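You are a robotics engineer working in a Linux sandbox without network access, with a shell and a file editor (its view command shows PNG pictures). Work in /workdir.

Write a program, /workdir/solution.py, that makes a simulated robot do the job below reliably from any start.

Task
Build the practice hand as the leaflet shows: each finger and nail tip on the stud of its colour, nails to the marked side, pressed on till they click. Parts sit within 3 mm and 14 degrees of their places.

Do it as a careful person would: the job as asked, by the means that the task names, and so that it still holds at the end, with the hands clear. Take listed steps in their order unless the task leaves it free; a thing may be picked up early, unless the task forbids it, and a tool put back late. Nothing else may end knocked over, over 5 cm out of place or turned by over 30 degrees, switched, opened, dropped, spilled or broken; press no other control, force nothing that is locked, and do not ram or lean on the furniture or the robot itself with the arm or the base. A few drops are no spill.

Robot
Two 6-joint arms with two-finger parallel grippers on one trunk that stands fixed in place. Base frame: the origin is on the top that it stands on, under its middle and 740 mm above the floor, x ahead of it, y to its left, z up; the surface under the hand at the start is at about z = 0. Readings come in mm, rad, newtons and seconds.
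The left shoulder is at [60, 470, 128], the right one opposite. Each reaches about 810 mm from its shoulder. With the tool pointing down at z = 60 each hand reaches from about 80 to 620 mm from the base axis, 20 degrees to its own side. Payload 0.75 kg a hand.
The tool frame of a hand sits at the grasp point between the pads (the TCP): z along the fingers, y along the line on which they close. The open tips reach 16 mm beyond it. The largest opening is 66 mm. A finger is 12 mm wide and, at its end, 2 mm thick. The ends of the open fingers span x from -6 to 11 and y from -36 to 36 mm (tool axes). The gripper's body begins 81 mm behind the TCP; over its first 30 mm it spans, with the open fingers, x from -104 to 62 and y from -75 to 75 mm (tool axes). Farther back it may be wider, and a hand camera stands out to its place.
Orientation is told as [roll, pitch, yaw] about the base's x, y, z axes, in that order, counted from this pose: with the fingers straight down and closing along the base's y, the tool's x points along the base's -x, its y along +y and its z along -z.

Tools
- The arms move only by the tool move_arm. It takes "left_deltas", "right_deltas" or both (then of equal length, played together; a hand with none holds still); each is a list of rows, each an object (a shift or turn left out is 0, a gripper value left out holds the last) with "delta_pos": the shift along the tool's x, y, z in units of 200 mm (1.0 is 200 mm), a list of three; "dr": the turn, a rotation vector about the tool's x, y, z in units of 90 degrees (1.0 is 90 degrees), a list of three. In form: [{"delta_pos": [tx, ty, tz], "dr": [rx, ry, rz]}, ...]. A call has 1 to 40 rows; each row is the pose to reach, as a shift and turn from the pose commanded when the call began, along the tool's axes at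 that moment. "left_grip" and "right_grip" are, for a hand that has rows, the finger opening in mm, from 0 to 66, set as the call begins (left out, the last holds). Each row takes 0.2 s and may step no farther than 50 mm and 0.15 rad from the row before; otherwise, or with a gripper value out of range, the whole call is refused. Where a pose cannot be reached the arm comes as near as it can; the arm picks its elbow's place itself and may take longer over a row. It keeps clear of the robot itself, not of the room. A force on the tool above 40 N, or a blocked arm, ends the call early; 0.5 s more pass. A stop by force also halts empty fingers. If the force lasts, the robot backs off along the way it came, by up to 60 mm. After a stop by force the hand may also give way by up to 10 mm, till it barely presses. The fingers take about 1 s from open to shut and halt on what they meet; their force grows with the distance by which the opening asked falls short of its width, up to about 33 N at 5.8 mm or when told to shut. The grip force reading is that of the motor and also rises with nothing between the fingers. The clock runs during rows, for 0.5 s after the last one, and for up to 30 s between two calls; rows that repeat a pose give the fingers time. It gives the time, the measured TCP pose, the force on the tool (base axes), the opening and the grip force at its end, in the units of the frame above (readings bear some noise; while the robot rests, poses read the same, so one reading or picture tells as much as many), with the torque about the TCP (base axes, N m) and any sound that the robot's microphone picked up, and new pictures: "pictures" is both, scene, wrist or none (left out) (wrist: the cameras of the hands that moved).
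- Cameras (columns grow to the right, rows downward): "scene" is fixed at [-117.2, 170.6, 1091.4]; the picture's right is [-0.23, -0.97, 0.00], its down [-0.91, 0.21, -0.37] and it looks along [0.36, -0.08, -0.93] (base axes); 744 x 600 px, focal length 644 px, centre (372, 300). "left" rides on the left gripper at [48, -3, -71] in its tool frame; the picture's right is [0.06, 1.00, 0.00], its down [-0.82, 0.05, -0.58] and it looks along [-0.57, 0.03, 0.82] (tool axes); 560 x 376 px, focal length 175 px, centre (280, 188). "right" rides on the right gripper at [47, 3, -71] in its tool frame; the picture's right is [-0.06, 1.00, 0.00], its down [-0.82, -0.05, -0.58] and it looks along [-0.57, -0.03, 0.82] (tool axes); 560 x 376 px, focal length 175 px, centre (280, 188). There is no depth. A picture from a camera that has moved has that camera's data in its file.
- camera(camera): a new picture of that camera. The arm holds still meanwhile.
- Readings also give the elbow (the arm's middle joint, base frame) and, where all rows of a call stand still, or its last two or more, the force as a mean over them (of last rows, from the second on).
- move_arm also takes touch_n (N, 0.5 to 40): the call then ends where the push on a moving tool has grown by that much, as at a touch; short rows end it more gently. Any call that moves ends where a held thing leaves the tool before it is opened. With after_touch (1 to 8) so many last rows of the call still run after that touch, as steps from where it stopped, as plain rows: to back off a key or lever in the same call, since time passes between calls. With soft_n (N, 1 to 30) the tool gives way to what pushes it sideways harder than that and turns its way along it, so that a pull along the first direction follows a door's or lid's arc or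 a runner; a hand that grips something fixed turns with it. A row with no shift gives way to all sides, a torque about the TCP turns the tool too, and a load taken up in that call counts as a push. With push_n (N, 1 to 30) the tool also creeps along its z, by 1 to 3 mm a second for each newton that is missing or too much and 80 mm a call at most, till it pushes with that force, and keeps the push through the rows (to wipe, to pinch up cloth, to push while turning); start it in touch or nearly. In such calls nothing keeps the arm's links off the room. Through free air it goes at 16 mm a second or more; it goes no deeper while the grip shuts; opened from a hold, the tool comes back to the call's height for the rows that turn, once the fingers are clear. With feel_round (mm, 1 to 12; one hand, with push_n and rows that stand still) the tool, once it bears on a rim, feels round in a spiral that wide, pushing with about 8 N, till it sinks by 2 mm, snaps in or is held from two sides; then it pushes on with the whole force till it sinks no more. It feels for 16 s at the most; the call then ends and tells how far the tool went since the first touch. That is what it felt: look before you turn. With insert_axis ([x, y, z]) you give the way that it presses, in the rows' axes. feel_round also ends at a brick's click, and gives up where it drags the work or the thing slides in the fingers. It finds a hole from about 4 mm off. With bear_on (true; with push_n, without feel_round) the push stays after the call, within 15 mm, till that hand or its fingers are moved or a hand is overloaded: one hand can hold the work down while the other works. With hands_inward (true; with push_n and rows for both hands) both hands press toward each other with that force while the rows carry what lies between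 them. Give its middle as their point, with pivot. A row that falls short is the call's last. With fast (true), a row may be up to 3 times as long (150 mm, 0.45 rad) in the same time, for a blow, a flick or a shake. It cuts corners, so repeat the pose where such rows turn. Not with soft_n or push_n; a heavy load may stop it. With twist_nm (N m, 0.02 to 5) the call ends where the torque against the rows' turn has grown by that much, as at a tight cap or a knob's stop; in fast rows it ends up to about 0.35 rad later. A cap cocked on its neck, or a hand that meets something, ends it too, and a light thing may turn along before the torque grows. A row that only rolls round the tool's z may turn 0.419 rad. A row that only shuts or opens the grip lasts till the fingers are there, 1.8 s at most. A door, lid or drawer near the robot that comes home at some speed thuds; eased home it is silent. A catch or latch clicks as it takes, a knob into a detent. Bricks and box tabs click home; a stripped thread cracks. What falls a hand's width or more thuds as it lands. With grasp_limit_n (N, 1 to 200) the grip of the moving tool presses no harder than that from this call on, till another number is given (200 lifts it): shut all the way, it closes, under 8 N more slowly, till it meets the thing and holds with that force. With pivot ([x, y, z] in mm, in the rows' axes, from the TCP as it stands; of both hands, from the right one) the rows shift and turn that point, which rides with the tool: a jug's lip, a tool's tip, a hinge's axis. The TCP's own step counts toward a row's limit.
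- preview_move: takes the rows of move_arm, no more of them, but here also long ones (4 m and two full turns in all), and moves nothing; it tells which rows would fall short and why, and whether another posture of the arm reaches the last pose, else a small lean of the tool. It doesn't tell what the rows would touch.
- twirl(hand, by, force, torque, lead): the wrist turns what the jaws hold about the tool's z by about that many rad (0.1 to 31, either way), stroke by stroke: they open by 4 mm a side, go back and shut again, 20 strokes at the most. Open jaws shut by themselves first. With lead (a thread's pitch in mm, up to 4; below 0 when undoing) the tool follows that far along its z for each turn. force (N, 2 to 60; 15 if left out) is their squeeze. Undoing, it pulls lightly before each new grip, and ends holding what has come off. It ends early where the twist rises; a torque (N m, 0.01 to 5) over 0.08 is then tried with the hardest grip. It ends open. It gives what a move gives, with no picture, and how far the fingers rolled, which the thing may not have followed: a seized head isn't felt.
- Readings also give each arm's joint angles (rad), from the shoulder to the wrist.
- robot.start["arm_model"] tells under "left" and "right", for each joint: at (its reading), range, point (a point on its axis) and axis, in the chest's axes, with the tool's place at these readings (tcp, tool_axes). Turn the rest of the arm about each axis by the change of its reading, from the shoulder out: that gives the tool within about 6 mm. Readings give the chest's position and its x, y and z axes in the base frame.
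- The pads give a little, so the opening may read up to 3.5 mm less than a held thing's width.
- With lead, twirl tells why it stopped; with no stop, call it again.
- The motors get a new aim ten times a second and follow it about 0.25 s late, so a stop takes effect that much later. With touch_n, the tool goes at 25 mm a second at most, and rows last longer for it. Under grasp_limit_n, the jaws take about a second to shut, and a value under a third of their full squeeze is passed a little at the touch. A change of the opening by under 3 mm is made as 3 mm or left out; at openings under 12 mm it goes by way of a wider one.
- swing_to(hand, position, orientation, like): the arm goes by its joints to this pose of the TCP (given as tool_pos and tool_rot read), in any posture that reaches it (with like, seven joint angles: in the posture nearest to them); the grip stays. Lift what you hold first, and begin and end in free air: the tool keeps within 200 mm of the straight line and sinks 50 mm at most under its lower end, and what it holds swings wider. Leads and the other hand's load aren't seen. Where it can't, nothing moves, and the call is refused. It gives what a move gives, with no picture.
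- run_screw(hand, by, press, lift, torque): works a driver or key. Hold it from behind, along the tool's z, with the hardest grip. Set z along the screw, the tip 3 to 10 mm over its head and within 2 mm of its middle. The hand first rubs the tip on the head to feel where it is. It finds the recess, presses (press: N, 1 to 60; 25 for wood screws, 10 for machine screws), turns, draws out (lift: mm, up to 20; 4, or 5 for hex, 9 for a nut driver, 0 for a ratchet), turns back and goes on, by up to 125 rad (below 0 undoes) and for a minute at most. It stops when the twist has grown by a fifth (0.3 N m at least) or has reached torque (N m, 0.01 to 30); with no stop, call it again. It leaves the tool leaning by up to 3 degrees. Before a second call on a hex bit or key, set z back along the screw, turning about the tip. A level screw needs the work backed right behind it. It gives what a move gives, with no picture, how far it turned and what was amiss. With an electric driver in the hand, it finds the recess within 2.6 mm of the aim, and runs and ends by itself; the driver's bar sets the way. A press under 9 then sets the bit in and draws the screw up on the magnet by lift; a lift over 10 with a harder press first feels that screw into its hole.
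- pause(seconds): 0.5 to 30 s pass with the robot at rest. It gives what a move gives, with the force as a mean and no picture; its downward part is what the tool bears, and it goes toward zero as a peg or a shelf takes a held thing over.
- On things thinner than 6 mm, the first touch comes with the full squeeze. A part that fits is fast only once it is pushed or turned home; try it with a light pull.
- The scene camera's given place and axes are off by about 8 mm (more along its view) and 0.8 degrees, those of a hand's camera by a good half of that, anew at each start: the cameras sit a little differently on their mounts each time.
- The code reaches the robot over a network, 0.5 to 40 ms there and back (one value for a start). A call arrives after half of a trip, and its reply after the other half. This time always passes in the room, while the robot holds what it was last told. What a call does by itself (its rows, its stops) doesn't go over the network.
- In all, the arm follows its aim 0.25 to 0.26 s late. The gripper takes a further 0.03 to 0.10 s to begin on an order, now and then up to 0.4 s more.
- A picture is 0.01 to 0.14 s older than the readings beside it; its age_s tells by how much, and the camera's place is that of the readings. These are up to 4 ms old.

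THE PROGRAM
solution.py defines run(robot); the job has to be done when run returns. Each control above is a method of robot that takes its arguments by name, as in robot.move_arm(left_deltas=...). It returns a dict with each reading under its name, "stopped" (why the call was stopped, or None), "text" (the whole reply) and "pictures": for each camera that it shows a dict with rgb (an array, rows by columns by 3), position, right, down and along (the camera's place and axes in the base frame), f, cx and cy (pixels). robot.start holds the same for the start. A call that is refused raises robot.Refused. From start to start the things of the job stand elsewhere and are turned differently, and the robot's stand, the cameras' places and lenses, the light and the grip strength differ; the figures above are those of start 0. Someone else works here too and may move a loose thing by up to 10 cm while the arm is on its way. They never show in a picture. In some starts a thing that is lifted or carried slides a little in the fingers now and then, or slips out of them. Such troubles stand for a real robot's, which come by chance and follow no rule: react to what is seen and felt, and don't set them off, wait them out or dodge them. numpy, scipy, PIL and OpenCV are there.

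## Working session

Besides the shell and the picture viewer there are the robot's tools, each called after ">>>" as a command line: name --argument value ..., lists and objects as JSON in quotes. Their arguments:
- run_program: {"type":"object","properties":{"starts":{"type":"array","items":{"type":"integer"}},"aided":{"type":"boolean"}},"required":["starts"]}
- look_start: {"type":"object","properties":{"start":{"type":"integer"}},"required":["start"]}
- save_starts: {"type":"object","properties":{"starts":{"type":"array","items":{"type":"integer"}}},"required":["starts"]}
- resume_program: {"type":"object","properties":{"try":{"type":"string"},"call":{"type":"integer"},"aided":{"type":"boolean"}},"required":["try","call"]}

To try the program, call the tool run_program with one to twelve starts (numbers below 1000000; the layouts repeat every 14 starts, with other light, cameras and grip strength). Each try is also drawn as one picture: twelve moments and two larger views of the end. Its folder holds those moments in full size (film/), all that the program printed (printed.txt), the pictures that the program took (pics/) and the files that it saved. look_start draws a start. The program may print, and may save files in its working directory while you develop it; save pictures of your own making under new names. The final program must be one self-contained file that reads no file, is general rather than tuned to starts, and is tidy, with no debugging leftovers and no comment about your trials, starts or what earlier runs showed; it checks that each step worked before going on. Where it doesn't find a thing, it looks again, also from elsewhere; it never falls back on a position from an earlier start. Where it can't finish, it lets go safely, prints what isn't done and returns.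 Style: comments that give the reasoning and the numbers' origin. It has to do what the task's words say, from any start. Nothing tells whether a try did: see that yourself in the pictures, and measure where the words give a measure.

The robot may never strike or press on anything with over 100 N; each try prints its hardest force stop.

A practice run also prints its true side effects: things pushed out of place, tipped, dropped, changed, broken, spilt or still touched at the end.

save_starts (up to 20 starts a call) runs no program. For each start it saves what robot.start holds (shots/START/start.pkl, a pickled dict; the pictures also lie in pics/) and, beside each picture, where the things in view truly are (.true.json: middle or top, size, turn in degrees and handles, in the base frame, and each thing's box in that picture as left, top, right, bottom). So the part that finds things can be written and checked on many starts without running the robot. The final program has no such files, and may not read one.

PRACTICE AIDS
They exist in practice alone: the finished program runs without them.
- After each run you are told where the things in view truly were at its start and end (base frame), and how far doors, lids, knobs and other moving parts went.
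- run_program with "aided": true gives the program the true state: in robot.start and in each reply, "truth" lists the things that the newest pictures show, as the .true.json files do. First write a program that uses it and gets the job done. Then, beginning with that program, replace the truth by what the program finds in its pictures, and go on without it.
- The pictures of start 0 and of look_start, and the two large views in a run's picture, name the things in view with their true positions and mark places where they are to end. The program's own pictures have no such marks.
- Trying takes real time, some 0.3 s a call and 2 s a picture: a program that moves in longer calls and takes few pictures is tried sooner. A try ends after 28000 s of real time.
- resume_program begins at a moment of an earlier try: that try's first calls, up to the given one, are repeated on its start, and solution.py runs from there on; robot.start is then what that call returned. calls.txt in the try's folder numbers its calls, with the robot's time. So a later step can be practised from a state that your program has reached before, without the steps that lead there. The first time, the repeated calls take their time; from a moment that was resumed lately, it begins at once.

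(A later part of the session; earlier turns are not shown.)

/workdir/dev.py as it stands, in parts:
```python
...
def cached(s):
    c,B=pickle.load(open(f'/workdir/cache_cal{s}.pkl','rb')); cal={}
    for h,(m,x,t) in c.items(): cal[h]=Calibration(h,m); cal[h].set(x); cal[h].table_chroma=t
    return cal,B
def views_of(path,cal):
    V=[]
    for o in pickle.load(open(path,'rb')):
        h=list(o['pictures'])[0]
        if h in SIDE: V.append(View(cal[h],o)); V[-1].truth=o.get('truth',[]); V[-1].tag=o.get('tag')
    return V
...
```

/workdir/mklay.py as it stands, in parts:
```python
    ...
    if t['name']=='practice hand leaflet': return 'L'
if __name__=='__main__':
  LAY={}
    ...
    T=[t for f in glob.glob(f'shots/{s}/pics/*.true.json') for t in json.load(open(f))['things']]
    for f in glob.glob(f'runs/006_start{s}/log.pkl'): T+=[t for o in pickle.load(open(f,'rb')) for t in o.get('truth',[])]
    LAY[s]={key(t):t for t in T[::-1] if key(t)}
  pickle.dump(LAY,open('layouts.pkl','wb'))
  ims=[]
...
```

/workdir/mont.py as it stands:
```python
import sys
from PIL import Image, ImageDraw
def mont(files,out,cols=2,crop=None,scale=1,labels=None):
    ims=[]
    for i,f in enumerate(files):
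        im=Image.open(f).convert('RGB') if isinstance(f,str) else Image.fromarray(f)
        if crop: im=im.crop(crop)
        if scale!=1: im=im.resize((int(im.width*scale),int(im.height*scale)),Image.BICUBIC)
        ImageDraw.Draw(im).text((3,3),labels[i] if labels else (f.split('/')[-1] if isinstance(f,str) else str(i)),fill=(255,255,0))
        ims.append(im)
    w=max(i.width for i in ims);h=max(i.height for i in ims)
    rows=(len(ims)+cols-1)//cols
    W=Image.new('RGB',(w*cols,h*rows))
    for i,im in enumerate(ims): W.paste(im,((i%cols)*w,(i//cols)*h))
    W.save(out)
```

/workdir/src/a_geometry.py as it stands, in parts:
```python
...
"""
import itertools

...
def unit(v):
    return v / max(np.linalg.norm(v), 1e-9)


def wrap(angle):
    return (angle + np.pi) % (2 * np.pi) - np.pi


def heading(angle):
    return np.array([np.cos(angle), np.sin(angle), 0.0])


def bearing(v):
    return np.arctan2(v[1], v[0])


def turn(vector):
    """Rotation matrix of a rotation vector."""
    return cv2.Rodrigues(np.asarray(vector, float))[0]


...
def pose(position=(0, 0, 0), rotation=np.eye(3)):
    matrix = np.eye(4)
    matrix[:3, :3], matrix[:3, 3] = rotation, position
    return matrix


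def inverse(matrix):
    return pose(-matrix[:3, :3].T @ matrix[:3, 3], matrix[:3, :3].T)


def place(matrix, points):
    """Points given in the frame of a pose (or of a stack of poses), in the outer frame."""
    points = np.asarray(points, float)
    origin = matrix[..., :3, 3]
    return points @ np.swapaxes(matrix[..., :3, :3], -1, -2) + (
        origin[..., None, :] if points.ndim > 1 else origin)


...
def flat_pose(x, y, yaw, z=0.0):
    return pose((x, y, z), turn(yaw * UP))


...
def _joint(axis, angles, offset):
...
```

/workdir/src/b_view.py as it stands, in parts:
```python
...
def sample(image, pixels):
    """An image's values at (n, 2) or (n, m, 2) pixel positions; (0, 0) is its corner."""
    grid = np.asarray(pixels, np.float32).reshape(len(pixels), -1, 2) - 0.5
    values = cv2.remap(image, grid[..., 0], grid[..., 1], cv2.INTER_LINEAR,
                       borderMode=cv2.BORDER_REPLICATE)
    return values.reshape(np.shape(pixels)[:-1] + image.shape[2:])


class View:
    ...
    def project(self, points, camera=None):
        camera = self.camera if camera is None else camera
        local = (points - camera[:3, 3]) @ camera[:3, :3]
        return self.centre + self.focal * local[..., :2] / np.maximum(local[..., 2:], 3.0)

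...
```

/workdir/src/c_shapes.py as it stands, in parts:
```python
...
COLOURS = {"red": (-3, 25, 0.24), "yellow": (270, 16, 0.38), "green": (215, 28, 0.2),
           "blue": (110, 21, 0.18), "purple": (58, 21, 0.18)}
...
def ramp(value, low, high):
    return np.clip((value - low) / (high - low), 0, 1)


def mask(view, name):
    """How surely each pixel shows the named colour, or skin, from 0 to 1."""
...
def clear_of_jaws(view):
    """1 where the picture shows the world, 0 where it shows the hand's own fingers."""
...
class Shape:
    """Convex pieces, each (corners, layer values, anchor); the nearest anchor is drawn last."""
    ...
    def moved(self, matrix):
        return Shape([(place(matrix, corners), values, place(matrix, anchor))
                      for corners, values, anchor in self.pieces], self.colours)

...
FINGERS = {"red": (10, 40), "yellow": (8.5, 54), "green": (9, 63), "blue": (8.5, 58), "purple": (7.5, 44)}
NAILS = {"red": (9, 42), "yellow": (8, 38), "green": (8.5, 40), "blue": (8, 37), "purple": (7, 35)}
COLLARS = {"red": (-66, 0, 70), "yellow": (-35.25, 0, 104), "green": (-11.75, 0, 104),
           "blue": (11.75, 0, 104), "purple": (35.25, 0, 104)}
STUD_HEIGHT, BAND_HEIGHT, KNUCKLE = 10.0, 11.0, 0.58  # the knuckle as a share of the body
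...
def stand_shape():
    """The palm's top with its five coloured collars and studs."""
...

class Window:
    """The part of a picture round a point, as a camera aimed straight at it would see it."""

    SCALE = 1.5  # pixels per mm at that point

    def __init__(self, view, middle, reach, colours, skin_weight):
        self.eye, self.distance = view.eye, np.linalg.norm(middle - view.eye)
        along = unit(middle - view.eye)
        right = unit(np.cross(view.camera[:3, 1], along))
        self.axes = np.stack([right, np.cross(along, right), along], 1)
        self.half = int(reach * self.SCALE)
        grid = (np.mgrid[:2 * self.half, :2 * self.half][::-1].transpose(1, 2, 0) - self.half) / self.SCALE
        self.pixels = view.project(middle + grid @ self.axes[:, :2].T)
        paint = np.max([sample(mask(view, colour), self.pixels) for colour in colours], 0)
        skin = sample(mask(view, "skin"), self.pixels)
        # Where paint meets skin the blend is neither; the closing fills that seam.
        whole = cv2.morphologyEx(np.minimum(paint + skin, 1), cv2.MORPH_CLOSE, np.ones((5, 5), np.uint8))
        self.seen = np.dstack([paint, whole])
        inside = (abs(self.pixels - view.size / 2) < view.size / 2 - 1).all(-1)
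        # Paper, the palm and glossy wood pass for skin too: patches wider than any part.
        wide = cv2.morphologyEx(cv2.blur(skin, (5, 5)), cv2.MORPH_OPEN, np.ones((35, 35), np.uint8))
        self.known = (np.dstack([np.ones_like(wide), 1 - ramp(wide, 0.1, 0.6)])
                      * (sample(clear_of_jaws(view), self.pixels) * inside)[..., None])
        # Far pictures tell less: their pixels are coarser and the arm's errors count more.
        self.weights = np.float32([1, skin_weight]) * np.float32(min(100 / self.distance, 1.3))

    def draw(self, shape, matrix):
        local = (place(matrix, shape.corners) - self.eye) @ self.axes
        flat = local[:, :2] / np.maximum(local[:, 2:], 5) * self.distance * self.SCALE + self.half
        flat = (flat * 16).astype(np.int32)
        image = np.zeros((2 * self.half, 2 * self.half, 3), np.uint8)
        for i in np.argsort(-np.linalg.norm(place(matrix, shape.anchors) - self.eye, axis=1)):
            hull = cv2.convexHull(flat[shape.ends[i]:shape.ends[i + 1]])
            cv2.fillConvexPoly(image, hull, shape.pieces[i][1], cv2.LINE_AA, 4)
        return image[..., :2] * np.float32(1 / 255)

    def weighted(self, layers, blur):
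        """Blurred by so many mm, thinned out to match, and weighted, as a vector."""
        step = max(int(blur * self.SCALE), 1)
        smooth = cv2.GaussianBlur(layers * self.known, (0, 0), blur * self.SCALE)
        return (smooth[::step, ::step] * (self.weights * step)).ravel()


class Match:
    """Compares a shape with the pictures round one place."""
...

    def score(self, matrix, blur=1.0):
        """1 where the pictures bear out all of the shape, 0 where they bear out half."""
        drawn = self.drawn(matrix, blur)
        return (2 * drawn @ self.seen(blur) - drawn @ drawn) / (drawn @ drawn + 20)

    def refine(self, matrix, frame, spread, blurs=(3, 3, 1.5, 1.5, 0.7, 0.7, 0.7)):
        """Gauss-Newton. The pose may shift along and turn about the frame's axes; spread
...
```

View /workdir/v/a.png

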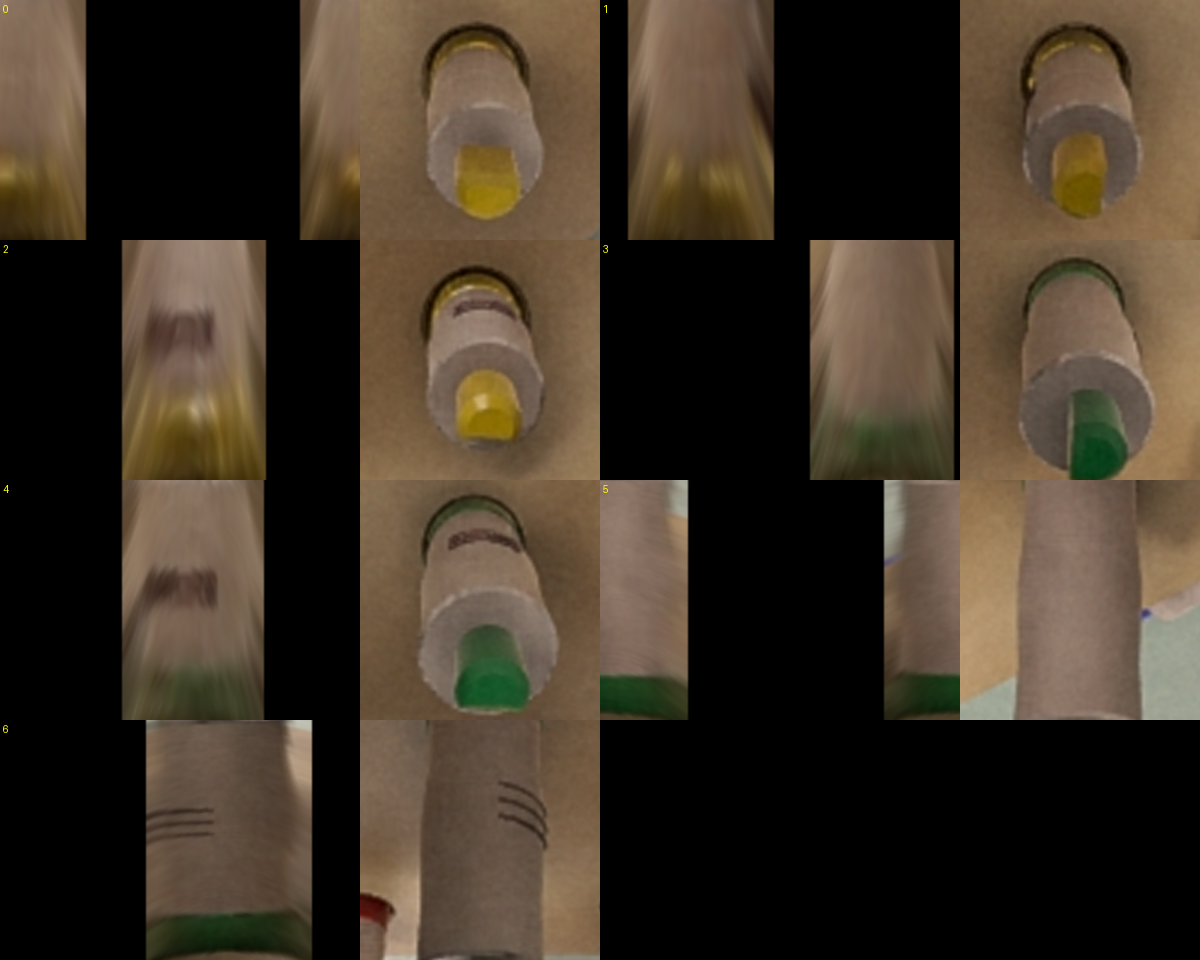

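```bash
cd /workdir
cat > src/d_finding.py <<'E'
# --------------------------------------------------------------------------------------
# Finding the things
# --------------------------------------------------------------------------------------

HOLE_FLOOR, HOLE_RADIUS = 15.0, 11.0
STAND_RADIUS, STAND_FOOT = 62.0, 12.0
LEAFLET_HALF, LEAFLET_HEIGHT, LEAFLET_SLOPE = 210.0, 265.0, 0.51  # an A3 sheet leaning back


class Part:
    """A finger or a nail tip, and what is known of its place."""

    def __init__(self, colour, is_nail):
        self.colour, self.is_nail = colour, is_nail
        self.name = f"{colour} {'nail tip' if is_nail else 'finger'}"
        self.radius, self.length = (NAILS if is_nail else FINGERS)[colour]
        self.shape = (nail_shape if is_nail else finger_shape)(colour)
        self.middle = self.length / 2 * UP
        self.paint = np.array([0, -0.6 * self.radius, self.length / 2] if is_nail else [0, 0, BAND_HEIGHT / 2])
        self.seat = pose(COLLARS[colour] + is_nail * (FINGERS[colour][1] - STUD_HEIGHT) * UP)
        self.pose = None  # while it is loose on the table or a board, and has been found
        self.mounted = False

    def upright(self, matrix=None):
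        return (self.pose if matrix is None else matrix)[2, 2] > np.cos(25 * DEG)


def visible(view, points):
    """Which points fall into the picture, beside the hand's fingers; and their pixels."""
    pixels = view.project(points)
    ahead = (points - view.eye) @ view.camera[:3, 2] > 20
    inside = (abs(pixels - view.size / 2) < view.size / 2 - 4).all(-1)
    return ahead * inside * sample(clear_of_jaws(view), pixels), pixels


def best_views(views, point, count=4):
    """The nearest views that show a point."""
    showing = [view for view in views if visible(view, point[None])[0][0] > 0.5]
    return sorted(showing, key=lambda view: np.linalg.norm(view.eye - point))[:count]


def mosaic(views, points, layers):
    """At a grid of points, the mean of the layers (a function of the view) over all views."""
    total, weights = 0.0, 1e-3
    for view in views:
        seen, pixels = visible(view, points)
        weight = (seen * (200 / np.linalg.norm(points - view.eye, axis=-1)).clip(0, 1) ** 2)[..., None]
        total, weights = total + weight * sample(layers(view), pixels), weights + weight
    return total / weights


def paint_layers(view):
    """The five colours' masks, blurred so that views a few mm apart still agree."""
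    if "paints" not in view.masks:
        view.masks["paints"] = np.dstack([cv2.GaussianBlur(mask(view, c), (0, 0), 1.5) for c in COLOURS])
    return view.masks["paints"]


# The part of the table that is searched, as a grid with rows along x and columns along y.
GRID_STEP, GRID_CORNER = 3.0, np.array([-99.0, -480.0])
GRID = np.dstack([*(np.mgrid[:215, :321] * GRID_STEP + GRID_CORNER[:, None, None]), np.zeros((215, 321))])


def on_grid(image, points):
    """Values of an image of GRID at (n, m, 2 or 3) points."""
    return sample(image, (points[..., 1::-1] - GRID_CORNER[::-1]) / GRID_STEP + 0.5)


def flat_poses(xs, ys, yaws):
    x, y, yaw = (axis.ravel() for axis in np.meshgrid(xs, ys, yaws))
    return _joint(2, yaw, np.c_[x, y, 0 * x])


def find_leaflet(views):
    """The pose of the middle of the leaflet's lower edge; its x points away from the robot.

    The sheet is where no table shows, with table to be seen before and beside it.
    """
    def table(view):
        near = 1 - ramp(np.linalg.norm(cv2.blur(view.chroma, (3, 3)), axis=2), 0.05, 0.1)
        return np.dstack([near, near]).astype(np.float32)

    poses = flat_poses(np.arange(240, 480, 8), np.arange(-200, 201, 10), np.arange(-27, 28, 3) * DEG)
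    along, total = np.linspace(-1, 1, 15) * (LEAFLET_HALF - 10), 0
    for height in (0, 40):
        image = mosaic(views, GRID + height * UP, table)[..., 0].astype(np.float32)
        back = LEAFLET_SLOPE * height
        inside = [(back + depth, y, 0) for y in along for depth in ((5, 15, 30) if height == 0 else (0,))]
        outside = [(back, side * (LEAFLET_HALF + gap), 0) for side in (1, -1) for gap in (8, 16, 24, 32)]
        outside += [(-depth, y, 0) for y in along for depth in (5, 15)] if height == 0 else []
        for points, sign in ((inside, -1), (outside, 1)):
            total = total + sign * (on_grid(image, place(poses, points)) - 0.4).sum(1)
    return poses[np.argmax(total)]


def find_stand(views):
    """The stand's rough pose, from the row of five colours at the height of its studs."""
    poses = flat_poses(np.arange(40, 400, 4), np.arange(-170, 171, 4), [0.0])
    images = {z: mosaic(views, GRID + (z + 4) * UP, paint_layers).astype(np.float32)
              for z in {collar[2] for collar in COLLARS.values()}}
    images = [np.sqrt(images[z][..., i]) for i, (_, _, z) in enumerate(COLLARS.values())]
    trials = []
    for yaw in np.arange(0, 360, 5) * DEG:
        studs = place(poses @ flat_pose(0, 0, yaw), list(COLLARS.values()))
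        votes = sum(on_grid(image, studs[:, i:i + 1]) for i, image in enumerate(images))
        trials.append((votes.max(), poses[votes.argmax()] @ flat_pose(0, 0, yaw)))
    return max(trials, key=lambda trial: trial[0])[1]


class Scene:
    """Where everything is believed to be."""

    def __init__(self):
        self.parts = [Part(colour, is_nail) for is_nail in (False, True) for colour in COLOURS]
        self.boards, self.stand, self.leaflet = {}, None, None

    def loose(self):
        return [part for part in self.parts if part.pose is not None]

    def holes(self):
        return np.concatenate([place(board, np.c_[BOARD_HOLES, [HOLE_FLOOR] * 5])
                               for board in self.boards.values()])

    def beyond_boards(self, points):
        """How far points lie outside the nearest board's outline; below 0 on a board."""
        return np.min([(abs(place(inverse(board), points)[..., :2]) - BOARD_HALF).max(-1)
                       for board in self.boards.values()], 0)

    def surface(self, points):
        """The height of what a part would rest on at these points."""
        height = np.where(self.beyond_boards(points) < 0, BOARD_TOP, 0.0)
        on_stand = np.linalg.norm((points - self.stand[:3, 3])[..., :2], axis=-1) < STAND_RADIUS
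        return np.where(on_stand, STAND_FOOT, height)

    def built_shape(self):
        """The stand with the parts that are on it, in the stand's frame."""
        return sum((part.shape.moved(part.seat) for part in self.parts if part.mounted), stand_shape())

    def fit_stand(self, views, near, spread=6.0):
        """Fits the stand from a rough pose, by its colours alone. Returns pose and score."""
        views = best_views(views, near[:3, 3] + 105 * UP)
        if not views:
            return near, -1.0
        match = Match(views, self.built_shape(), near, skin_weight=0)
        fitted = match.refine(near, near, [spread, spread, 2, 0, 0, spread / 50])
        return fitted, match.score(fitted)

    def standing_pose(self, part, spot, yaw):
        """Upright with its paint at that spot, or in the hole that is there."""
        foot = spot - turn(yaw * UP) @ part.paint
        holes = self.holes()
        gaps = np.linalg.norm((holes - foot)[:, :2], axis=1)
        return flat_pose(*foot[:2], yaw, HOLE_FLOOR if gaps.min() < 8 else self.surface(foot))

    def lying_pose(self, part, spot, direction, roll):
        axes = turn(direction * UP) @ turn(np.pi / 2 * Y) @ turn(roll * UP)
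        foot = spot - axes @ part.paint
        foot[2] = self.surface(foot + axes @ part.middle) + part.radius
        return pose(foot, axes)

    def match(self, part, views, near, slack=10):
        """A comparison of the part with the views that show that place, or None."""
        views = best_views(views, place(near, part.middle))
        shape = part.shape
        if part.upright(near) and self.beyond_boards(near[:3, 3]) < 0 and near[2, 3] < BOARD_TOP - 2.5:
            # The hole hides the part's foot.
            shape = Shape([(np.maximum(corners, [-99, -99, 3.5]), *rest) for corners, *rest in shape.pieces],
                          shape.colours)
        return Match(views, shape, near, slack) if views else None

    def fit_part(self, part, views, near, spread=4.0):
        """Fits a part from a rough pose. Returns pose and score."""
        match = self.match(part, views, near)
        if match is None:
            return near, -1.0
        # An upright part is held to its surface; a lying one may lean on a board's edge.
        free = [spread, spread, 0.7, 0, 0, 0.5] if part.upright(near) else [spread] * 3 + [0.15, 0.15, 0.5]
        fitted = match.refine(near, near @ pose(part.middle), free)
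        return fitted, match.score(fitted)

    def fit_at(self, part, views, spot):
        """Tries every way in which a part can rest with its paint at a spot."""
        views = best_views(views, spot)
        if not views:
            return None, -1.0
        turns = np.arange(4 if part.is_nail else 1) * np.pi / 2
        standing = [self.standing_pose(part, spot, yaw + step) for yaw in turns for step in (0, np.pi / 4)]
        lying = [self.lying_pose(part, spot, direction, roll)
                 for direction in np.arange(16) * np.pi / 8 for roll in turns]
        match = Match(views, part.shape, pose(spot - part.shape.middle), slack=part.length / 2 + 5)
        trials = [trial for group, count in ((standing, 1), (lying, 3))
                  for trial in sorted(group, key=lambda trial: -match.gain(trial, 3))[:count]]
        return max((self.fit_part(part, views, trial) for trial in trials), key=lambda fit: fit[1])

    def paint_spots(self, views):
        """{colour: the likeliest spots of that colour, just above the table or the boards}."""
        floor = GRID + self.surface(GRID)[..., None] * UP
        votes = np.max([mosaic(views, floor + height * UP, paint_layers) for height in (8, 20)], 0)
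        spots = {}
        for colour, image in zip(COLOURS, np.moveaxis(votes.astype(np.float32), -1, 0)):
            image = cv2.GaussianBlur(image, (0, 0), 1)
            peaks = (image == cv2.dilate(image, np.ones((11, 11), np.uint8))) & (image > 0.02)
            spots[colour] = (floor[peaks] + 12 * UP)[np.argsort(-image[peaks])[:4]]
        return spots

    def find_parts(self, views, wanted):
        """Searches the whole table for the wanted parts; those not seen get no pose."""
        spots = self.paint_spots(views)
        for part in wanted:
            part.pose = None
        fits = [(part, *self.fit_at(part, views, spot)) for part in wanted for spot in spots[part.colour]]
        # The best fits come first, and no two parts can be in the same place.
        for part, fitted, score in sorted(fits, key=lambda fit: -fit[2]):
            if score > 0.15 and part.pose is None and all(
                    np.linalg.norm(place(other.pose, other.middle) - place(fitted, part.middle)) > 30
                    for other in self.loose() if other.colour == part.colour):
                part.pose = fitted
                part.score = score  #dbg


E
python3 - <<'E'
s=open('/workdir/src/c_shapes.py').read()
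s=s.replace('''    def score(self, matrix, blur=1.0):''','''    def gain(self, matrix, blur):
        """How much of the pictures the shape explains at that pose."""
        drawn = self.drawn(matrix, blur)
        return 2 * drawn @ self.seen(blur) - drawn @ drawn

    def score(self, matrix, blur=1.0):''')
open('/workdir/src/c_shapes.py','w').write(s)
E
cat > t_find.py <<'E'
from dev import *
from mklay import key
LAY=pickle.load(open('layouts.pkl','rb'))
def truth_frame(B,L,p):
    k='left' if p[1]>0 else 'right'; T=L['BL' if p[1]>0 else 'BR']
    a=(T['yaw']+90)*DEG; b=bearing(B[k][:3,0]); a+=np.round((b-a)/np.pi)*np.pi
    return B[k]@inverse(flat_pose(*T['centre'][:2],a))
def report(sc,L):
    out=[]
    for p in sc.parts:
        k=('N' if p.is_nail else 'F')+p.colour[0]; t=L[k]
        if p.pose is None: out.append(k+' MISSING'); continue
        W=truth_frame(sc.boards,L,t['centre']); c=place(W,t['centre']); e=place(p.pose,p.middle)-c; tilt=np.degrees(np.arccos(p.pose[2,2]))
        ye=wrap(bearing(p.pose[:3,0])-t['yaw']*DEG-bearing(W[:3,0]))/DEG if t['tilt']<10 else (bearing(p.pose[:3,2])/DEG-t['yaw']-bearing(W[:3,0])/DEG)%180-90
        bad=np.linalg.norm(e)>4 or abs(tilt-t['tilt'])>12 or (t['tilt']>10 and abs(ye)>12)
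        out.append('%s %.2f%s'%(k,p.score,' !! e%s tilt %.0f/%d yaw %.0f'%(e.round(0),tilt,t['tilt'],ye) if bad else ''))
    print('  ','; '.join(out))
if __name__=='__main__':
  for s in map(int,sys.argv[1:]):
    cal,B=cached(s); V=views_of(f'runs/006_start{s}/log.pkl',cal); L=LAY[s%14]; sc=Scene(); sc.boards=B
    t0=time.time(); sc.leaflet=find_leaflet(V); t1=time.time(); S=find_stand(V); t2=time.time(); sc.stand,score=sc.fit_stand(V,S); t3=time.time()
    t=L['L']; a=t['yaw']*DEG+np.pi/2; a=wrap(2*a)/2; print(s,'leaflet',(sc.leaflet[:2,3]-(t['centre']-96.5*heading(a))[:2]).round(),round((bearing(sc.leaflet[:3,0])-a)/DEG),end=' ')
    t=L['S']; print('stand',(sc.stand[:3,3]-(t['centre']*np.array([1,1,0])+7*heading(t['yaw']*DEG))).round(1),round(wrap(bearing(sc.stand[:3,0])-t['yaw']*DEG)/DEG,1),round(score,2),end=' ')
    sc.find_parts(V,sc.parts); print('t',np.diff([t0,t1,t2,t3,time.time()]).round(1)); report(sc,L)
E
export OMP_NUM_THREADS=1 OPENBLAS_NUM_THREADS=1; (python3 t_find.py 1 2 3 4 > v/o1.txt 2>&1 & python3 t_find.py 5 6 7 > v/o2.txt 2>&1; wait); cat v/o1.txt v/o2.txt
```

```text
1 leaflet [15.  2.] 1 stand [ 8.   3.6 -1.4] 0.8 0.69 t [ 1.6  3.1  0.8 49.8]
   Fr 0.76; Fy MISSING; Fg MISSING; Fb MISSING; Fp 0.28 !! e[  80. -511.   29.] tilt 0/89 yaw -90; Nr 0.54; Ny 0.97 !! e[ 31. 267.  10.] tilt 0/86 yaw -0; Ng 0.67 !! e[-282.  600.   11.] tilt 0/87 yaw 59; Nb 1.07 !! e[-45. 357. -16.] tilt 0/0 yaw 157; Np 0.75 !! e[-85. 524. -16.] tilt 0/0 yaw -142
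2 leaflet [ 5. -2.] 0 stand [ 4.9  0.7 -0.6] 1.7 0.66 t [ 1.4  2.4  0.7 50.9]
   Fr 0.57; Fy MISSING; Fg MISSING; Fb MISSING; Fp MISSING; Nr 0.60 !! e[2. 1. 4.] tilt 95/99 yaw -32; Ny 0.42; Ng MISSING; Nb 0.64 !! e[-249.  437.   11.] tilt 0/99 yaw -5; Np 0.84 !! e[275. 611.  11.] tilt 0/99 yaw -67
3 leaflet [ 1. -3.] 0 stand [-3.5 -3.7  0.5] 1.1 0.8 t [ 1.3  2.6  0.7 52.3]
   Fr 0.16 !! e[ -25. -652.   -8.] tilt 83/89 yaw -42; Fy 0.30 !! e[-0.  1.  5.] tilt 0/0 yaw 52; Fg MISSING; Fb 0.25 !! e[ 199. -374.   36.] tilt 0/90 yaw 83; Fp 0.87; Nr 0.83 !! e[ 29. 640.  11.] tilt 0/87 yaw -46; Ny 0.60 !! e[-0. -1. -1.] tilt 92/99 yaw -36; Ng 0.71 !! e[ 2. -1.  0.] tilt 91/99 yaw -31; Nb 0.96 !! e[-193.  365.  -23.] tilt 89/0 yaw 170; Np 0.88 !! e[ 2.  5. 11.] tilt 0/100 yaw 8
4 leaflet [ 4. -8.] 1 stand [ 1.9  2.4 -0.7] 0.6 0.68 t [ 1.3  2.4  0.7 50.2]
   Fr 0.32 !! e[ 120. -395.   25.] tilt 0/90 yaw 34; Fy 0.43; Fg MISSING; Fb 0.71; Fp 0.82; Nr 0.97 !! e[-117.  395.  -15.] tilt 0/0 yaw -165; Ny 0.63 !! e[-3. -3. 12.] tilt 0/99 yaw -27; Ng 0.30 !! e[ 33. 398.  33.] tilt 0/99 yaw -30; Nb 0.99 !! e[-4.  1. 11.] tilt 0/99 yaw -38; Np 0.94 !! e[-2.  3. 11.] tilt 0/99 yaw 10
5 leaflet [7. 1.] 2 stand [-1.5 -0.6 -0.4] 2.1 0.74 t [ 1.6  3.2  0.9 54. ]
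   Fr 0.63; Fy MISSING; Fg MISSING; Fb MISSING; Fp MISSING; Nr 0.71 !! e[0. 1. 1.] tilt 94/99 yaw -30; Ny 0.59 !! e[187. 382.   2.] tilt 96/90 yaw -70; Ng 0.60 !! e[-57. 665.  11.] tilt 0/86 yaw -1; Nb 0.78 !! e[-159.  325.  -16.] tilt 0/0 yaw 28; Np 0.58 !! e[-259.  478.   -0.] tilt 96/99 yaw -1
6 leaflet [11. -7.] 2 stand [ 2.4  1.2 -0.8] 1.5 0.62 t [ 2.1  2.4  0.6 51.6]
   Fr 0.77; Fy MISSING; Fg MISSING; Fb MISSING; Fp 0.33 !! e[ -52. -440.   30.] tilt 0/90 yaw 84; Nr 0.74; Ny 0.31 !! e[ 1. -2.  1.] tilt 87/99 yaw -22; Ng 0.55 !! e[-79. 496.  11.] tilt 0/86 yaw 87; Nb 0.63 !! e[148. 467.  10.] tilt 0/87 yaw -17; Np 0.92 !! e[ 55. 424. -16.] tilt 0/0 yaw -91
7 leaflet [11.  2.] -1 stand [ 4.2  1.  -0.4] -0.2 0.74 t [ 1.4  2.6  0.7 52. ]
   Fr 0.80; Fy 0.36; Fg MISSING; Fb MISSING; Fp MISSING; Nr 1.00 !! e[-2. -5. 13.] tilt 0/99 yaw -85; Ny 0.90 !! e[ 4. -2. 12.] tilt 0/99 yaw 11; Ng 0.70; Nb 0.82 !! e[-161.  524.   10.] tilt 0/90 yaw -9; Np 0.90 !! e[-18. 518. -16.] tilt 0/0 yaw 116
```

```bash
cd /workdir; cat >> dev.py <<'E'
def overlay(m,T,views,size=150):
    out=[]
    for w,v in zip(m.windows,views):
        im=np.clip(sample(v.rgb,w.pixels)*1.2,0,255).astype(np.uint8); d=w.draw(m.shape,T)
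        S=2; im=cv2.resize(im,None,fx=S,fy=S,interpolation=cv2.INTER_CUBIC); d=cv2.resize(d,None,fx=S,fy=S)
        for c,col in((1,(255,255,255)),(0,(0,255,255))):
            cv2.drawContours(im,cv2.findContours((d[...,c]>.5).astype(np.uint8),cv2.RETR_LIST,cv2.CHAIN_APPROX_NONE)[0],-1,col,1)
        se=cv2.resize((np.dstack([w.seen[...,0],w.seen[...,1]*.6,(1-w.known[...,1]).clip(0,1)])*255).astype(np.uint8),None,fx=S,fy=S)
        out.append(cv2.resize(np.vstack([im,se]),(size,2*size),interpolation=cv2.INTER_AREA))
    return out
E
cat > t_f2.py <<'E'
from t_find import *
s=int(sys.argv[1]); cal,B=cached(s); V=views_of(f'runs/006_start{s}/log.pkl',cal); L=LAY[s%14]; sc=Scene(); sc.boards=B; sc.stand=find_stand(V)
ims=[]
for p in sc.parts:
    k=('N' if p.is_nail else 'F')+p.colour[0]; t=L[k]; c=place(truth_frame(B,L,t['centre']),t['centre'])
    vs=best_views(V,c,3); T=pose(c-p.middle); m=Match(vs,p.shape,T,10); ims+=overlay(m,pose((0,0,-999)),vs,130); print(k,[round(w.distance) for w in m.windows],t['tilt'])
mont(ims,'v/a.png',cols=10)
E
export OMP_NUM_THREADS=1 OPENBLAS_NUM_THREADS=1; python3 t_f2.py 5
```

```text
Fr [324, 327, 363] 89
Fy [316, 333, 339] 90
Fg [315, 324, 326] 90
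Fb [339, 340, 349] 90
Fp [307, 344, 346] 89
Nr [301, 323, 327] 99
Ny [304, 330, 335] 90
Ng [305, 329, 335] 86
Nb [287, 294, 300] 0
Np [317, 343, 345] 99
```

View /workdir/v/a.png

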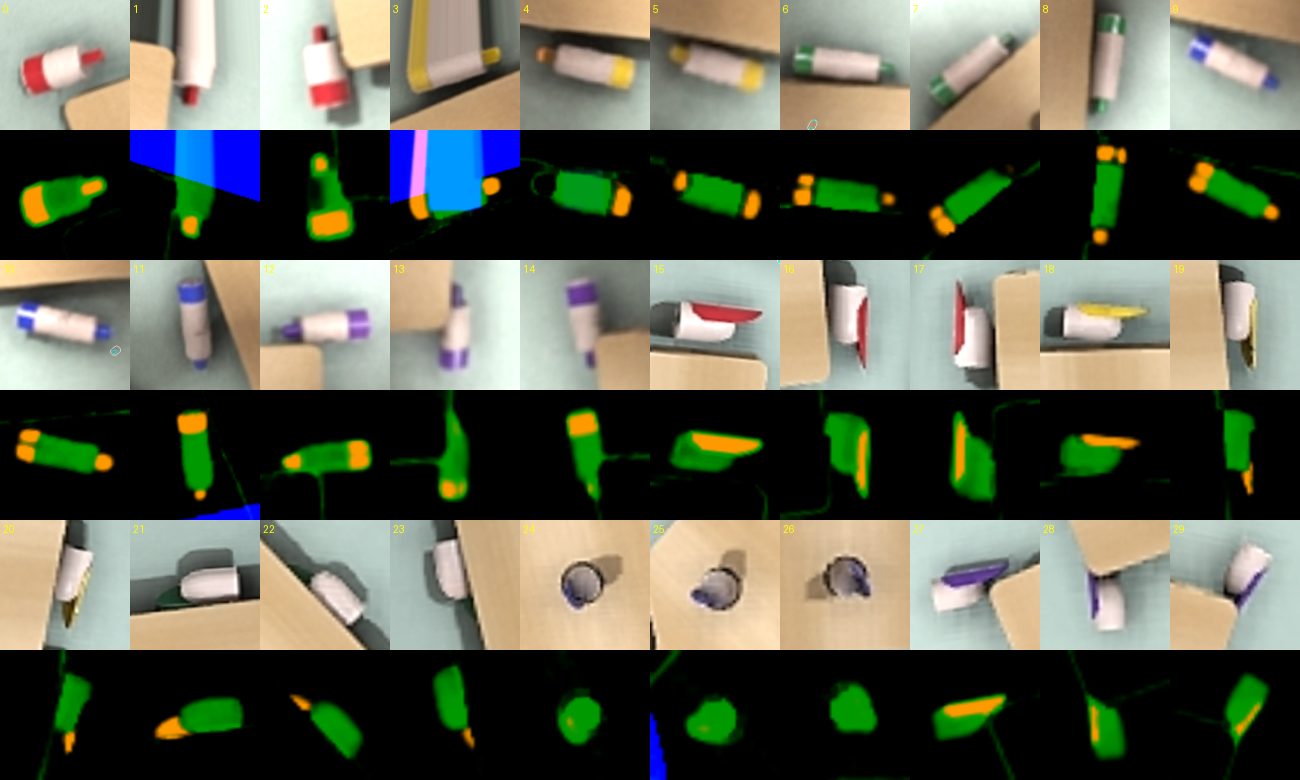

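```bash
cd /workdir; python3 - <<'E'
s=open('/workdir/src/c_shapes.py').read()
a=s.index('class Window:')
s=s[:a]+'''class Window:
    """The part of a picture round a point, as a camera aimed straight at it would see it."""

    def __init__(self, view, middle, reach, colours, skin_weight):
        self.eye, self.distance = view.eye, np.linalg.norm(middle - view.eye)
        self.scale = min(1.5, 1.4 * view.focal / self.distance)  # pixels per mm at that point
        along = unit(middle - view.eye)
        right = unit(np.cross(view.camera[:3, 1], along))
        self.axes = np.stack([right, np.cross(along, right), along], 1)
        self.half = int(reach * self.scale)
        grid = (np.mgrid[:2 * self.half, :2 * self.half][::-1].transpose(1, 2, 0) - self.half) / self.scale
        self.pixels = view.project(middle + grid @ self.axes[:, :2].T)
        paint = np.max([sample(mask(view, colour), self.pixels) for colour in colours], 0)
        skin = sample(mask(view, "skin"), self.pixels)
        # Where paint meets skin the blend is neither; the closing fills that seam.
        whole = cv2.morphologyEx(np.minimum(paint + skin, 1), cv2.MORPH_CLOSE, self.square(3))
        self.seen = np.dstack([paint, whole])
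        inside = (abs(self.pixels - view.size / 2) < view.size / 2 - 1).all(-1)
        # Paper, the palm and glossy wood pass for skin too: patches wider than any part.
        wide = cv2.morphologyEx(cv2.blur(skin, self.square(3).shape), cv2.MORPH_OPEN, self.square(23))
        self.known = (np.dstack([np.ones_like(wide), 1 - ramp(wide, 0.1, 0.6)])
                      * (sample(clear_of_jaws(view), self.pixels) * inside)[..., None])
        # Far pictures tell less: their pixels are coarser and the arm's errors count more.
        self.trust = min(100 / self.distance, 1.3)
        self.weights = np.float32([1, skin_weight]) * np.float32(self.trust / self.scale)
        self.view = view  #dbg

    def square(self, side):
        return np.ones([2 * int(side * self.scale / 2) + 1] * 2, np.uint8)

    def draw(self, shape, matrix):
        local = (place(matrix, shape.corners) - self.eye) @ self.axes
        flat = local[:, :2] / np.maximum(local[:, 2:], 5) * self.distance * self.scale + self.half
        flat = (flat * 16).astype(np.int32)
        image = np.zeros((2 * self.half, 2 * self.half, 3), np.uint8)
        for i in np.argsort(-np.linalg.norm(place(matrix, shape.anchors) - self.eye, axis=1)):
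            hull = cv2.convexHull(flat[shape.ends[i]:shape.ends[i + 1]])
            cv2.fillConvexPoly(image, hull, shape.pieces[i][1], cv2.LINE_AA, 4)
        return image[..., :2] * np.float32(1 / 255)

    def weighted(self, layers, blur):
        """Blurred by so many mm, thinned out to match and weighted, as a vector."""
        sigma = max(blur * self.scale, 0.8)
        step = max(int(sigma), 1)
        small = cv2.resize(layers * self.known, None, fx=1 / step, fy=1 / step, interpolation=cv2.INTER_AREA)
        return (cv2.GaussianBlur(small, (0, 0), sigma / step) * (self.weights * step)).ravel()


class Match:
    """Compares a shape with the pictures round one place."""

    def __init__(self, views, shape, near, slack=12, skin_weight=0.6):
        middle = place(near, shape.middle)
        self.shape, self.cache = shape, {}
        self.windows = [Window(view, middle, shape.reach + slack, shape.colours, skin_weight)
                        for view in views]

    def seen(self, blur):
        if blur not in self.cache:
            self.cache[blur] = np.concatenate([w.weighted(w.seen, blur) for w in self.windows])
        return self.cache[blur]

    def drawn(self, matrix, blur):
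        return np.concatenate([w.weighted(w.draw(self.shape, matrix), blur) for w in self.windows])

    def rate(self, matrix, blur=1.0):
        """The area (mm^2 a picture) that the shape explains at that pose, and a score:
        1 where the pictures bear out all of the shape, 0 where they bear out half."""
        drawn = self.drawn(matrix, blur)
        gain = 2 * drawn @ self.seen(blur) - drawn @ drawn
        return gain / sum(w.trust ** 2 for w in self.windows), gain / (drawn @ drawn + 10)

    def refine(self, matrix, frame, spread, blurs=(3, 3, 1.5, 1.5, 0.7, 0.7, 0.7)):
        """Gauss-Newton. The pose may shift along and turn about the frame's axes; spread
        tells how far each of the six is likely to be off (0 holds it)."""
        spread = np.array(spread, float)
        free, offsets = np.flatnonzero(spread), np.zeros(6)
        inner = inverse(frame) @ matrix

        def posed(numbers):
            return frame @ pose(numbers[:3], turn(numbers[3:])) @ inner

        for blur in blurs:
            steps = np.diag([0.5, 0.5, 0.5, 0.03, 0.03, 0.06]) * max(blur, 1)
            drawn = self.drawn(posed(offsets), blur)
            slopes = np.array([(self.drawn(posed(offsets + steps[i]), blur) - drawn) / steps[i, i]
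                               for i in free])
            prior = 1.8 / spread[free] ** 2
            offsets[free] += np.linalg.solve(slopes @ slopes.T + np.diag(prior),
                                             slopes @ (self.seen(blur) - drawn) - prior * offsets[free])
        return posed(offsets)


'''
open('/workdir/src/c_shapes.py','w').write(s)
s=open('/workdir/src/d_finding.py').read()
s=s.replace('''    showing = [view for view in views if visible(view, point[None])[0][0] > 0.5]
''','''    around = point + 16 * np.array([X, -X, Y, -Y])
    showing = [view for view in views if visible(view, around)[0].min() > 0.5]
''').replace("The nearest views that show a point.","The nearest views that show a point and its surroundings.")
s=s.replace("return fitted, match.score(fitted)\n\n    def standing","return fitted, match.rate(fitted)[1]\n\n    def standing")
a=s.index('    def match(self'); b=s.index('    def paint_spots')
s=s[:a]+'''    def fit_part(self, part, views, near, spread=4.0):
        """Fits a part from a rough pose."""
        views, shape = best_views(views, place(near, part.middle)), part.shape
        if not views:
            return Fit(near, 0.0, -1.0)
        if part.upright(near) and abs(near[2, 3] - HOLE_FLOOR) < 2:
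            # The hole hides the part's foot.
            shape = Shape([(np.maximum(corners, [-99, -99, 3.5]), *rest) for corners, *rest in shape.pieces],
                          shape.colours)
        # An upright part is held to its surface; a lying one may lean on a board's edge.
        free = [spread, spread, 0.3, 0, 0, 0.5] if part.upright(near) else [spread] * 3 + [0.2, 0.2, 0.7]
        match = Match(views, shape, near, slack=10)
        fitted = match.refine(near, near @ pose(part.middle), free)
        return Fit(fitted, *match.rate(fitted))

    def fit_at(self, part, views, spot):
        """Tries every way in which a part can rest with its paint at a spot."""
        views, fits = best_views(views, spot), [Fit(None, 0.0, -1.0)]
        if views:
            turns = np.arange(4 if part.is_nail else 1) * np.pi / 2
            standing = [self.standing_pose(part, spot, yaw + step) for yaw in turns for step in (0, np.pi / 4)]
            lying = [self.lying_pose(part, spot, direction, roll)
                     for direction in np.arange(16) * np.pi / 8 for roll in turns]
            match = Match(views, part.shape, pose(spot - part.shape.middle), slack=part.length / 2 + 5)
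            for trials, count in ((standing, 1), (lying, 3)):
                rated = sorted(((match.rate(trial, 3), trial) for trial in trials), key=lambda r: -r[0][0])
                fits += [self.fit_part(part, views, trial) for (_, score), trial in rated[:count] if score > -0.1]
        return max(fits, key=lambda fit: fit.area)

'''+s[b:]
a=s.index('        fits = [(part, *self.fit_at')
s=s[:a]+'''        fits = [(part, self.fit_at(part, views, spot)) for part in wanted for spot in spots[part.colour]]
        # A nail tip's shape fits inside a finger, so what explains the most comes first.
        for part, fit in sorted(fits, key=lambda pair: -pair[1].area):
            if fit.score > FAINT and part.pose is None and all(
                    np.linalg.norm(place(other.pose, other.middle) - place(fit.pose, part.middle)) > 30
                    for other in self.loose() if other.colour == part.colour):
                part.pose = fit.pose
                part.score = fit.score  #dbg


'''
s=s.replace('''

class Part:''','''
Fit = collections.namedtuple("Fit", "pose area score")
FAINT = 0.1  # a score below this means that the thing is not there


class Part:''')
open('/workdir/src/d_finding.py','w').write(s)
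s=open('/workdir/src/a_geometry.py').read()
open('/workdir/src/a_geometry.py','w').write(s.replace('import itertools','import collections\nimport itertools'))
E
export OMP_NUM_THREADS=1 OPENBLAS_NUM_THREADS=1; (python3 t_find.py 1 2 3 4 > v/o1.txt 2>&1 & python3 t_find.py 5 6 7 > v/o2.txt 2>&1; wait); cat v/o1.txt v/o2.txt
```

```text
1 leaflet [15.  2.] 1 stand [ 8.   3.6 -1.5] 0.7 0.62 t [ 2.   3.9  0.3 22.6]
   Fr 0.55; Fy 0.61; Fg 0.59; Fb 0.79; Fp 0.46; Nr 0.43; Ny 0.29 !! e[-3.  2. -1.] tilt 99/86 yaw -10; Ng 0.51 !! e[ 4. -0. -3.] tilt 99/87 yaw 12; Nb MISSING; Np 0.43
2 leaflet [ 5. -2.] 0 stand [ 4.9  0.7 -0.7] 1.6 0.6 t [ 1.8  3.9  0.3 15.7]
   Fr 0.49; Fy MISSING; Fg MISSING; Fb 0.44; Fp 0.46; Nr 0.50 !! e[2. 1. 3.] tilt 97/99 yaw -34; Ny 0.40 !! e[ 10. 336. -15.] tilt 0/0 yaw -144; Ng MISSING; Nb 0.51 !! e[-0.  1.  0.] tilt 92/99 yaw -34; Np 0.19 !! e[ 2. -1.  0.] tilt 98/99 yaw 27
3 leaflet [ 1. -3.] 0 stand [-3.4 -3.7  0.5] 1.1 0.71 t [ 1.7  2.9  0.3 14.1]
   Fr 0.51; Fy MISSING; Fg MISSING; Fb 0.76; Fp 0.79; Nr 0.48 !! e[-2.  6.  1.] tilt 100/87 yaw 14; Ny 0.30 !! e[-0. -2.  0.] tilt 83/99 yaw -37; Ng 0.62 !! e[ 2. -2.  1.] tilt 90/99 yaw -31; Nb 0.44 !! e[-1. 10. -5.] tilt 122/0 yaw -18; Np 0.70 !! e[ 1. -1.  0.] tilt 87/100 yaw -1
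4 leaflet [ 4. -8.] 1 stand [ 1.9  2.4 -0.7] 0.5 0.61 t [ 2.1  3.4  0.7 16.6]
   Fr 0.71; Fy 0.28; Fg MISSING; Fb 0.67; Fp 0.75; Nr 0.67; Ny 0.26 !! e[-2.  1.  0.] tilt 95/99 yaw 34; Ng 0.33 !! e[ 44. 405.  23.] tilt 117/99 yaw -4; Nb 0.79 !! e[-0.  0.  1.] tilt 89/99 yaw -33; Np 0.75 !! e[-1.  0.  1.] tilt 96/99 yaw -36
5 leaflet [7. 1.] 2 stand [-1.6 -0.7 -0.6] 2.6 0.66 t [ 2.   3.7  0.3 27.3]
   Fr 0.44; Fy 0.49; Fg 0.39; Fb 0.71; Fp 0.36; Nr 0.58 !! e[0. 0. 1.] tilt 92/99 yaw -32; Ny MISSING; Ng MISSING; Nb 0.47 !! e[ 4.  6. -5.] tilt 122/0 yaw -80; Np 0.27 !! e[-2.  1.  2.] tilt 89/99 yaw -36
6 leaflet [11. -7.] 2 stand [ 2.4  1.3 -0.8] 1.5 0.55 t [ 1.4  2.7  0.3 15.6]
   Fr 0.70; Fy MISSING; Fg 0.26; Fb 0.40; Fp 0.44; Nr 0.65; Ny MISSING; Ng 0.17 !! e[ 5. -7. -3.] tilt 101/86 yaw 19; Nb 0.23 !! e[-3. -2. -0.] tilt 103/87 yaw 2; Np 0.44
7 leaflet [11.  2.] -1 stand [ 4.2  1.  -0.5] -0.2 0.67 t [ 1.4  3.   0.3 18.3]
   Fr 0.72; Fy 0.31; Fg MISSING; Fb 0.69; Fp 0.57; Nr 0.82; Ny 0.69 !! e[-0.  1.  1.] tilt 84/99 yaw -11; Ng 0.63; Nb 0.68; Np MISSING
```

```bash
cd /workdir; cat > t_f2.py <<'E'
from t_find import *
ims=[]
for arg in sys.argv[1:]:
  s,ks=arg.split(':'); s=int(s); cal,B=cached(s); V=views_of(f'runs/006_start{s}/log.pkl',cal); L=LAY[s%14]; sc=Scene(); sc.boards=B; sc.stand=find_stand(V); spots=sc.paint_spots(V)
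  for p in sc.parts:
    k=('N' if p.is_nail else 'F')+p.colour[0]; t=L[k]; c=place(truth_frame(B,L,t['centre']),t['centre'])
    if k not in ks: continue
    d=np.linalg.norm((spots[p.colour]-c)[:,:2],axis=1); f=sc.fit_at(p,V,spots[p.colour][d.argmin()])
    vs=best_views(V,c,4); T=pose(c-p.middle); m=Match(vs,p.shape,T,10); ims+=overlay(m,f.pose if f.pose is not None else pose((0,0,-999)),vs,110); print(s,k,t['tilt'],t['centre'][2],d.round(),f.area,f.score)
mont(ims,'v/a.png',cols=12)
E
export OMP_NUM_THREADS=1 OPENBLAS_NUM_THREADS=1; python3 t_f2.py 1:Nb 2:FyFgNyNg 3:FgNb 5:NyNg 6:FyNy 7:Np
```

```text
1 Nb 0 34.0 [363. 336. 212. 303.] 2.0927035926214383 0.014445984
2 Fy 90 8.0 [ 19. 334. 372. 120.] 79.09655127059375 0.14025794
2 Fg 0 47.0 [435. 316. 263. 346.] 0.0 -1.0
2 Ny 0 34.0 [341.   9. 440. 263.] 60.02360676915364 0.33235583
2 Ng 99 8.0 [  4. 351. 169. 405.] 0.0 -1.0
3 Fg 0 47.0 [418. 257.  12. 190.] 0.0 -1.0
3 Nb 0 34.0 [407. 448. 189.   5.] 71.90876453957948 0.4365533
5 Ny 90 8.0 [426. 412.  12. 287.] 0.0 -1.0
5 Ng 86 9.0 [668.  12. 662. 347.] 14.20013006706389 0.046633486
6 Fy 0 42.0 [545. 271. 239. 183.] 0.0 -1.0
6 Ny 99 7.0 [  8. 584. 310. 366.] 0.0 -1.0
7 Np 0 33.0 [516. 518. 189. 133.] 0.0 -1.0
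```

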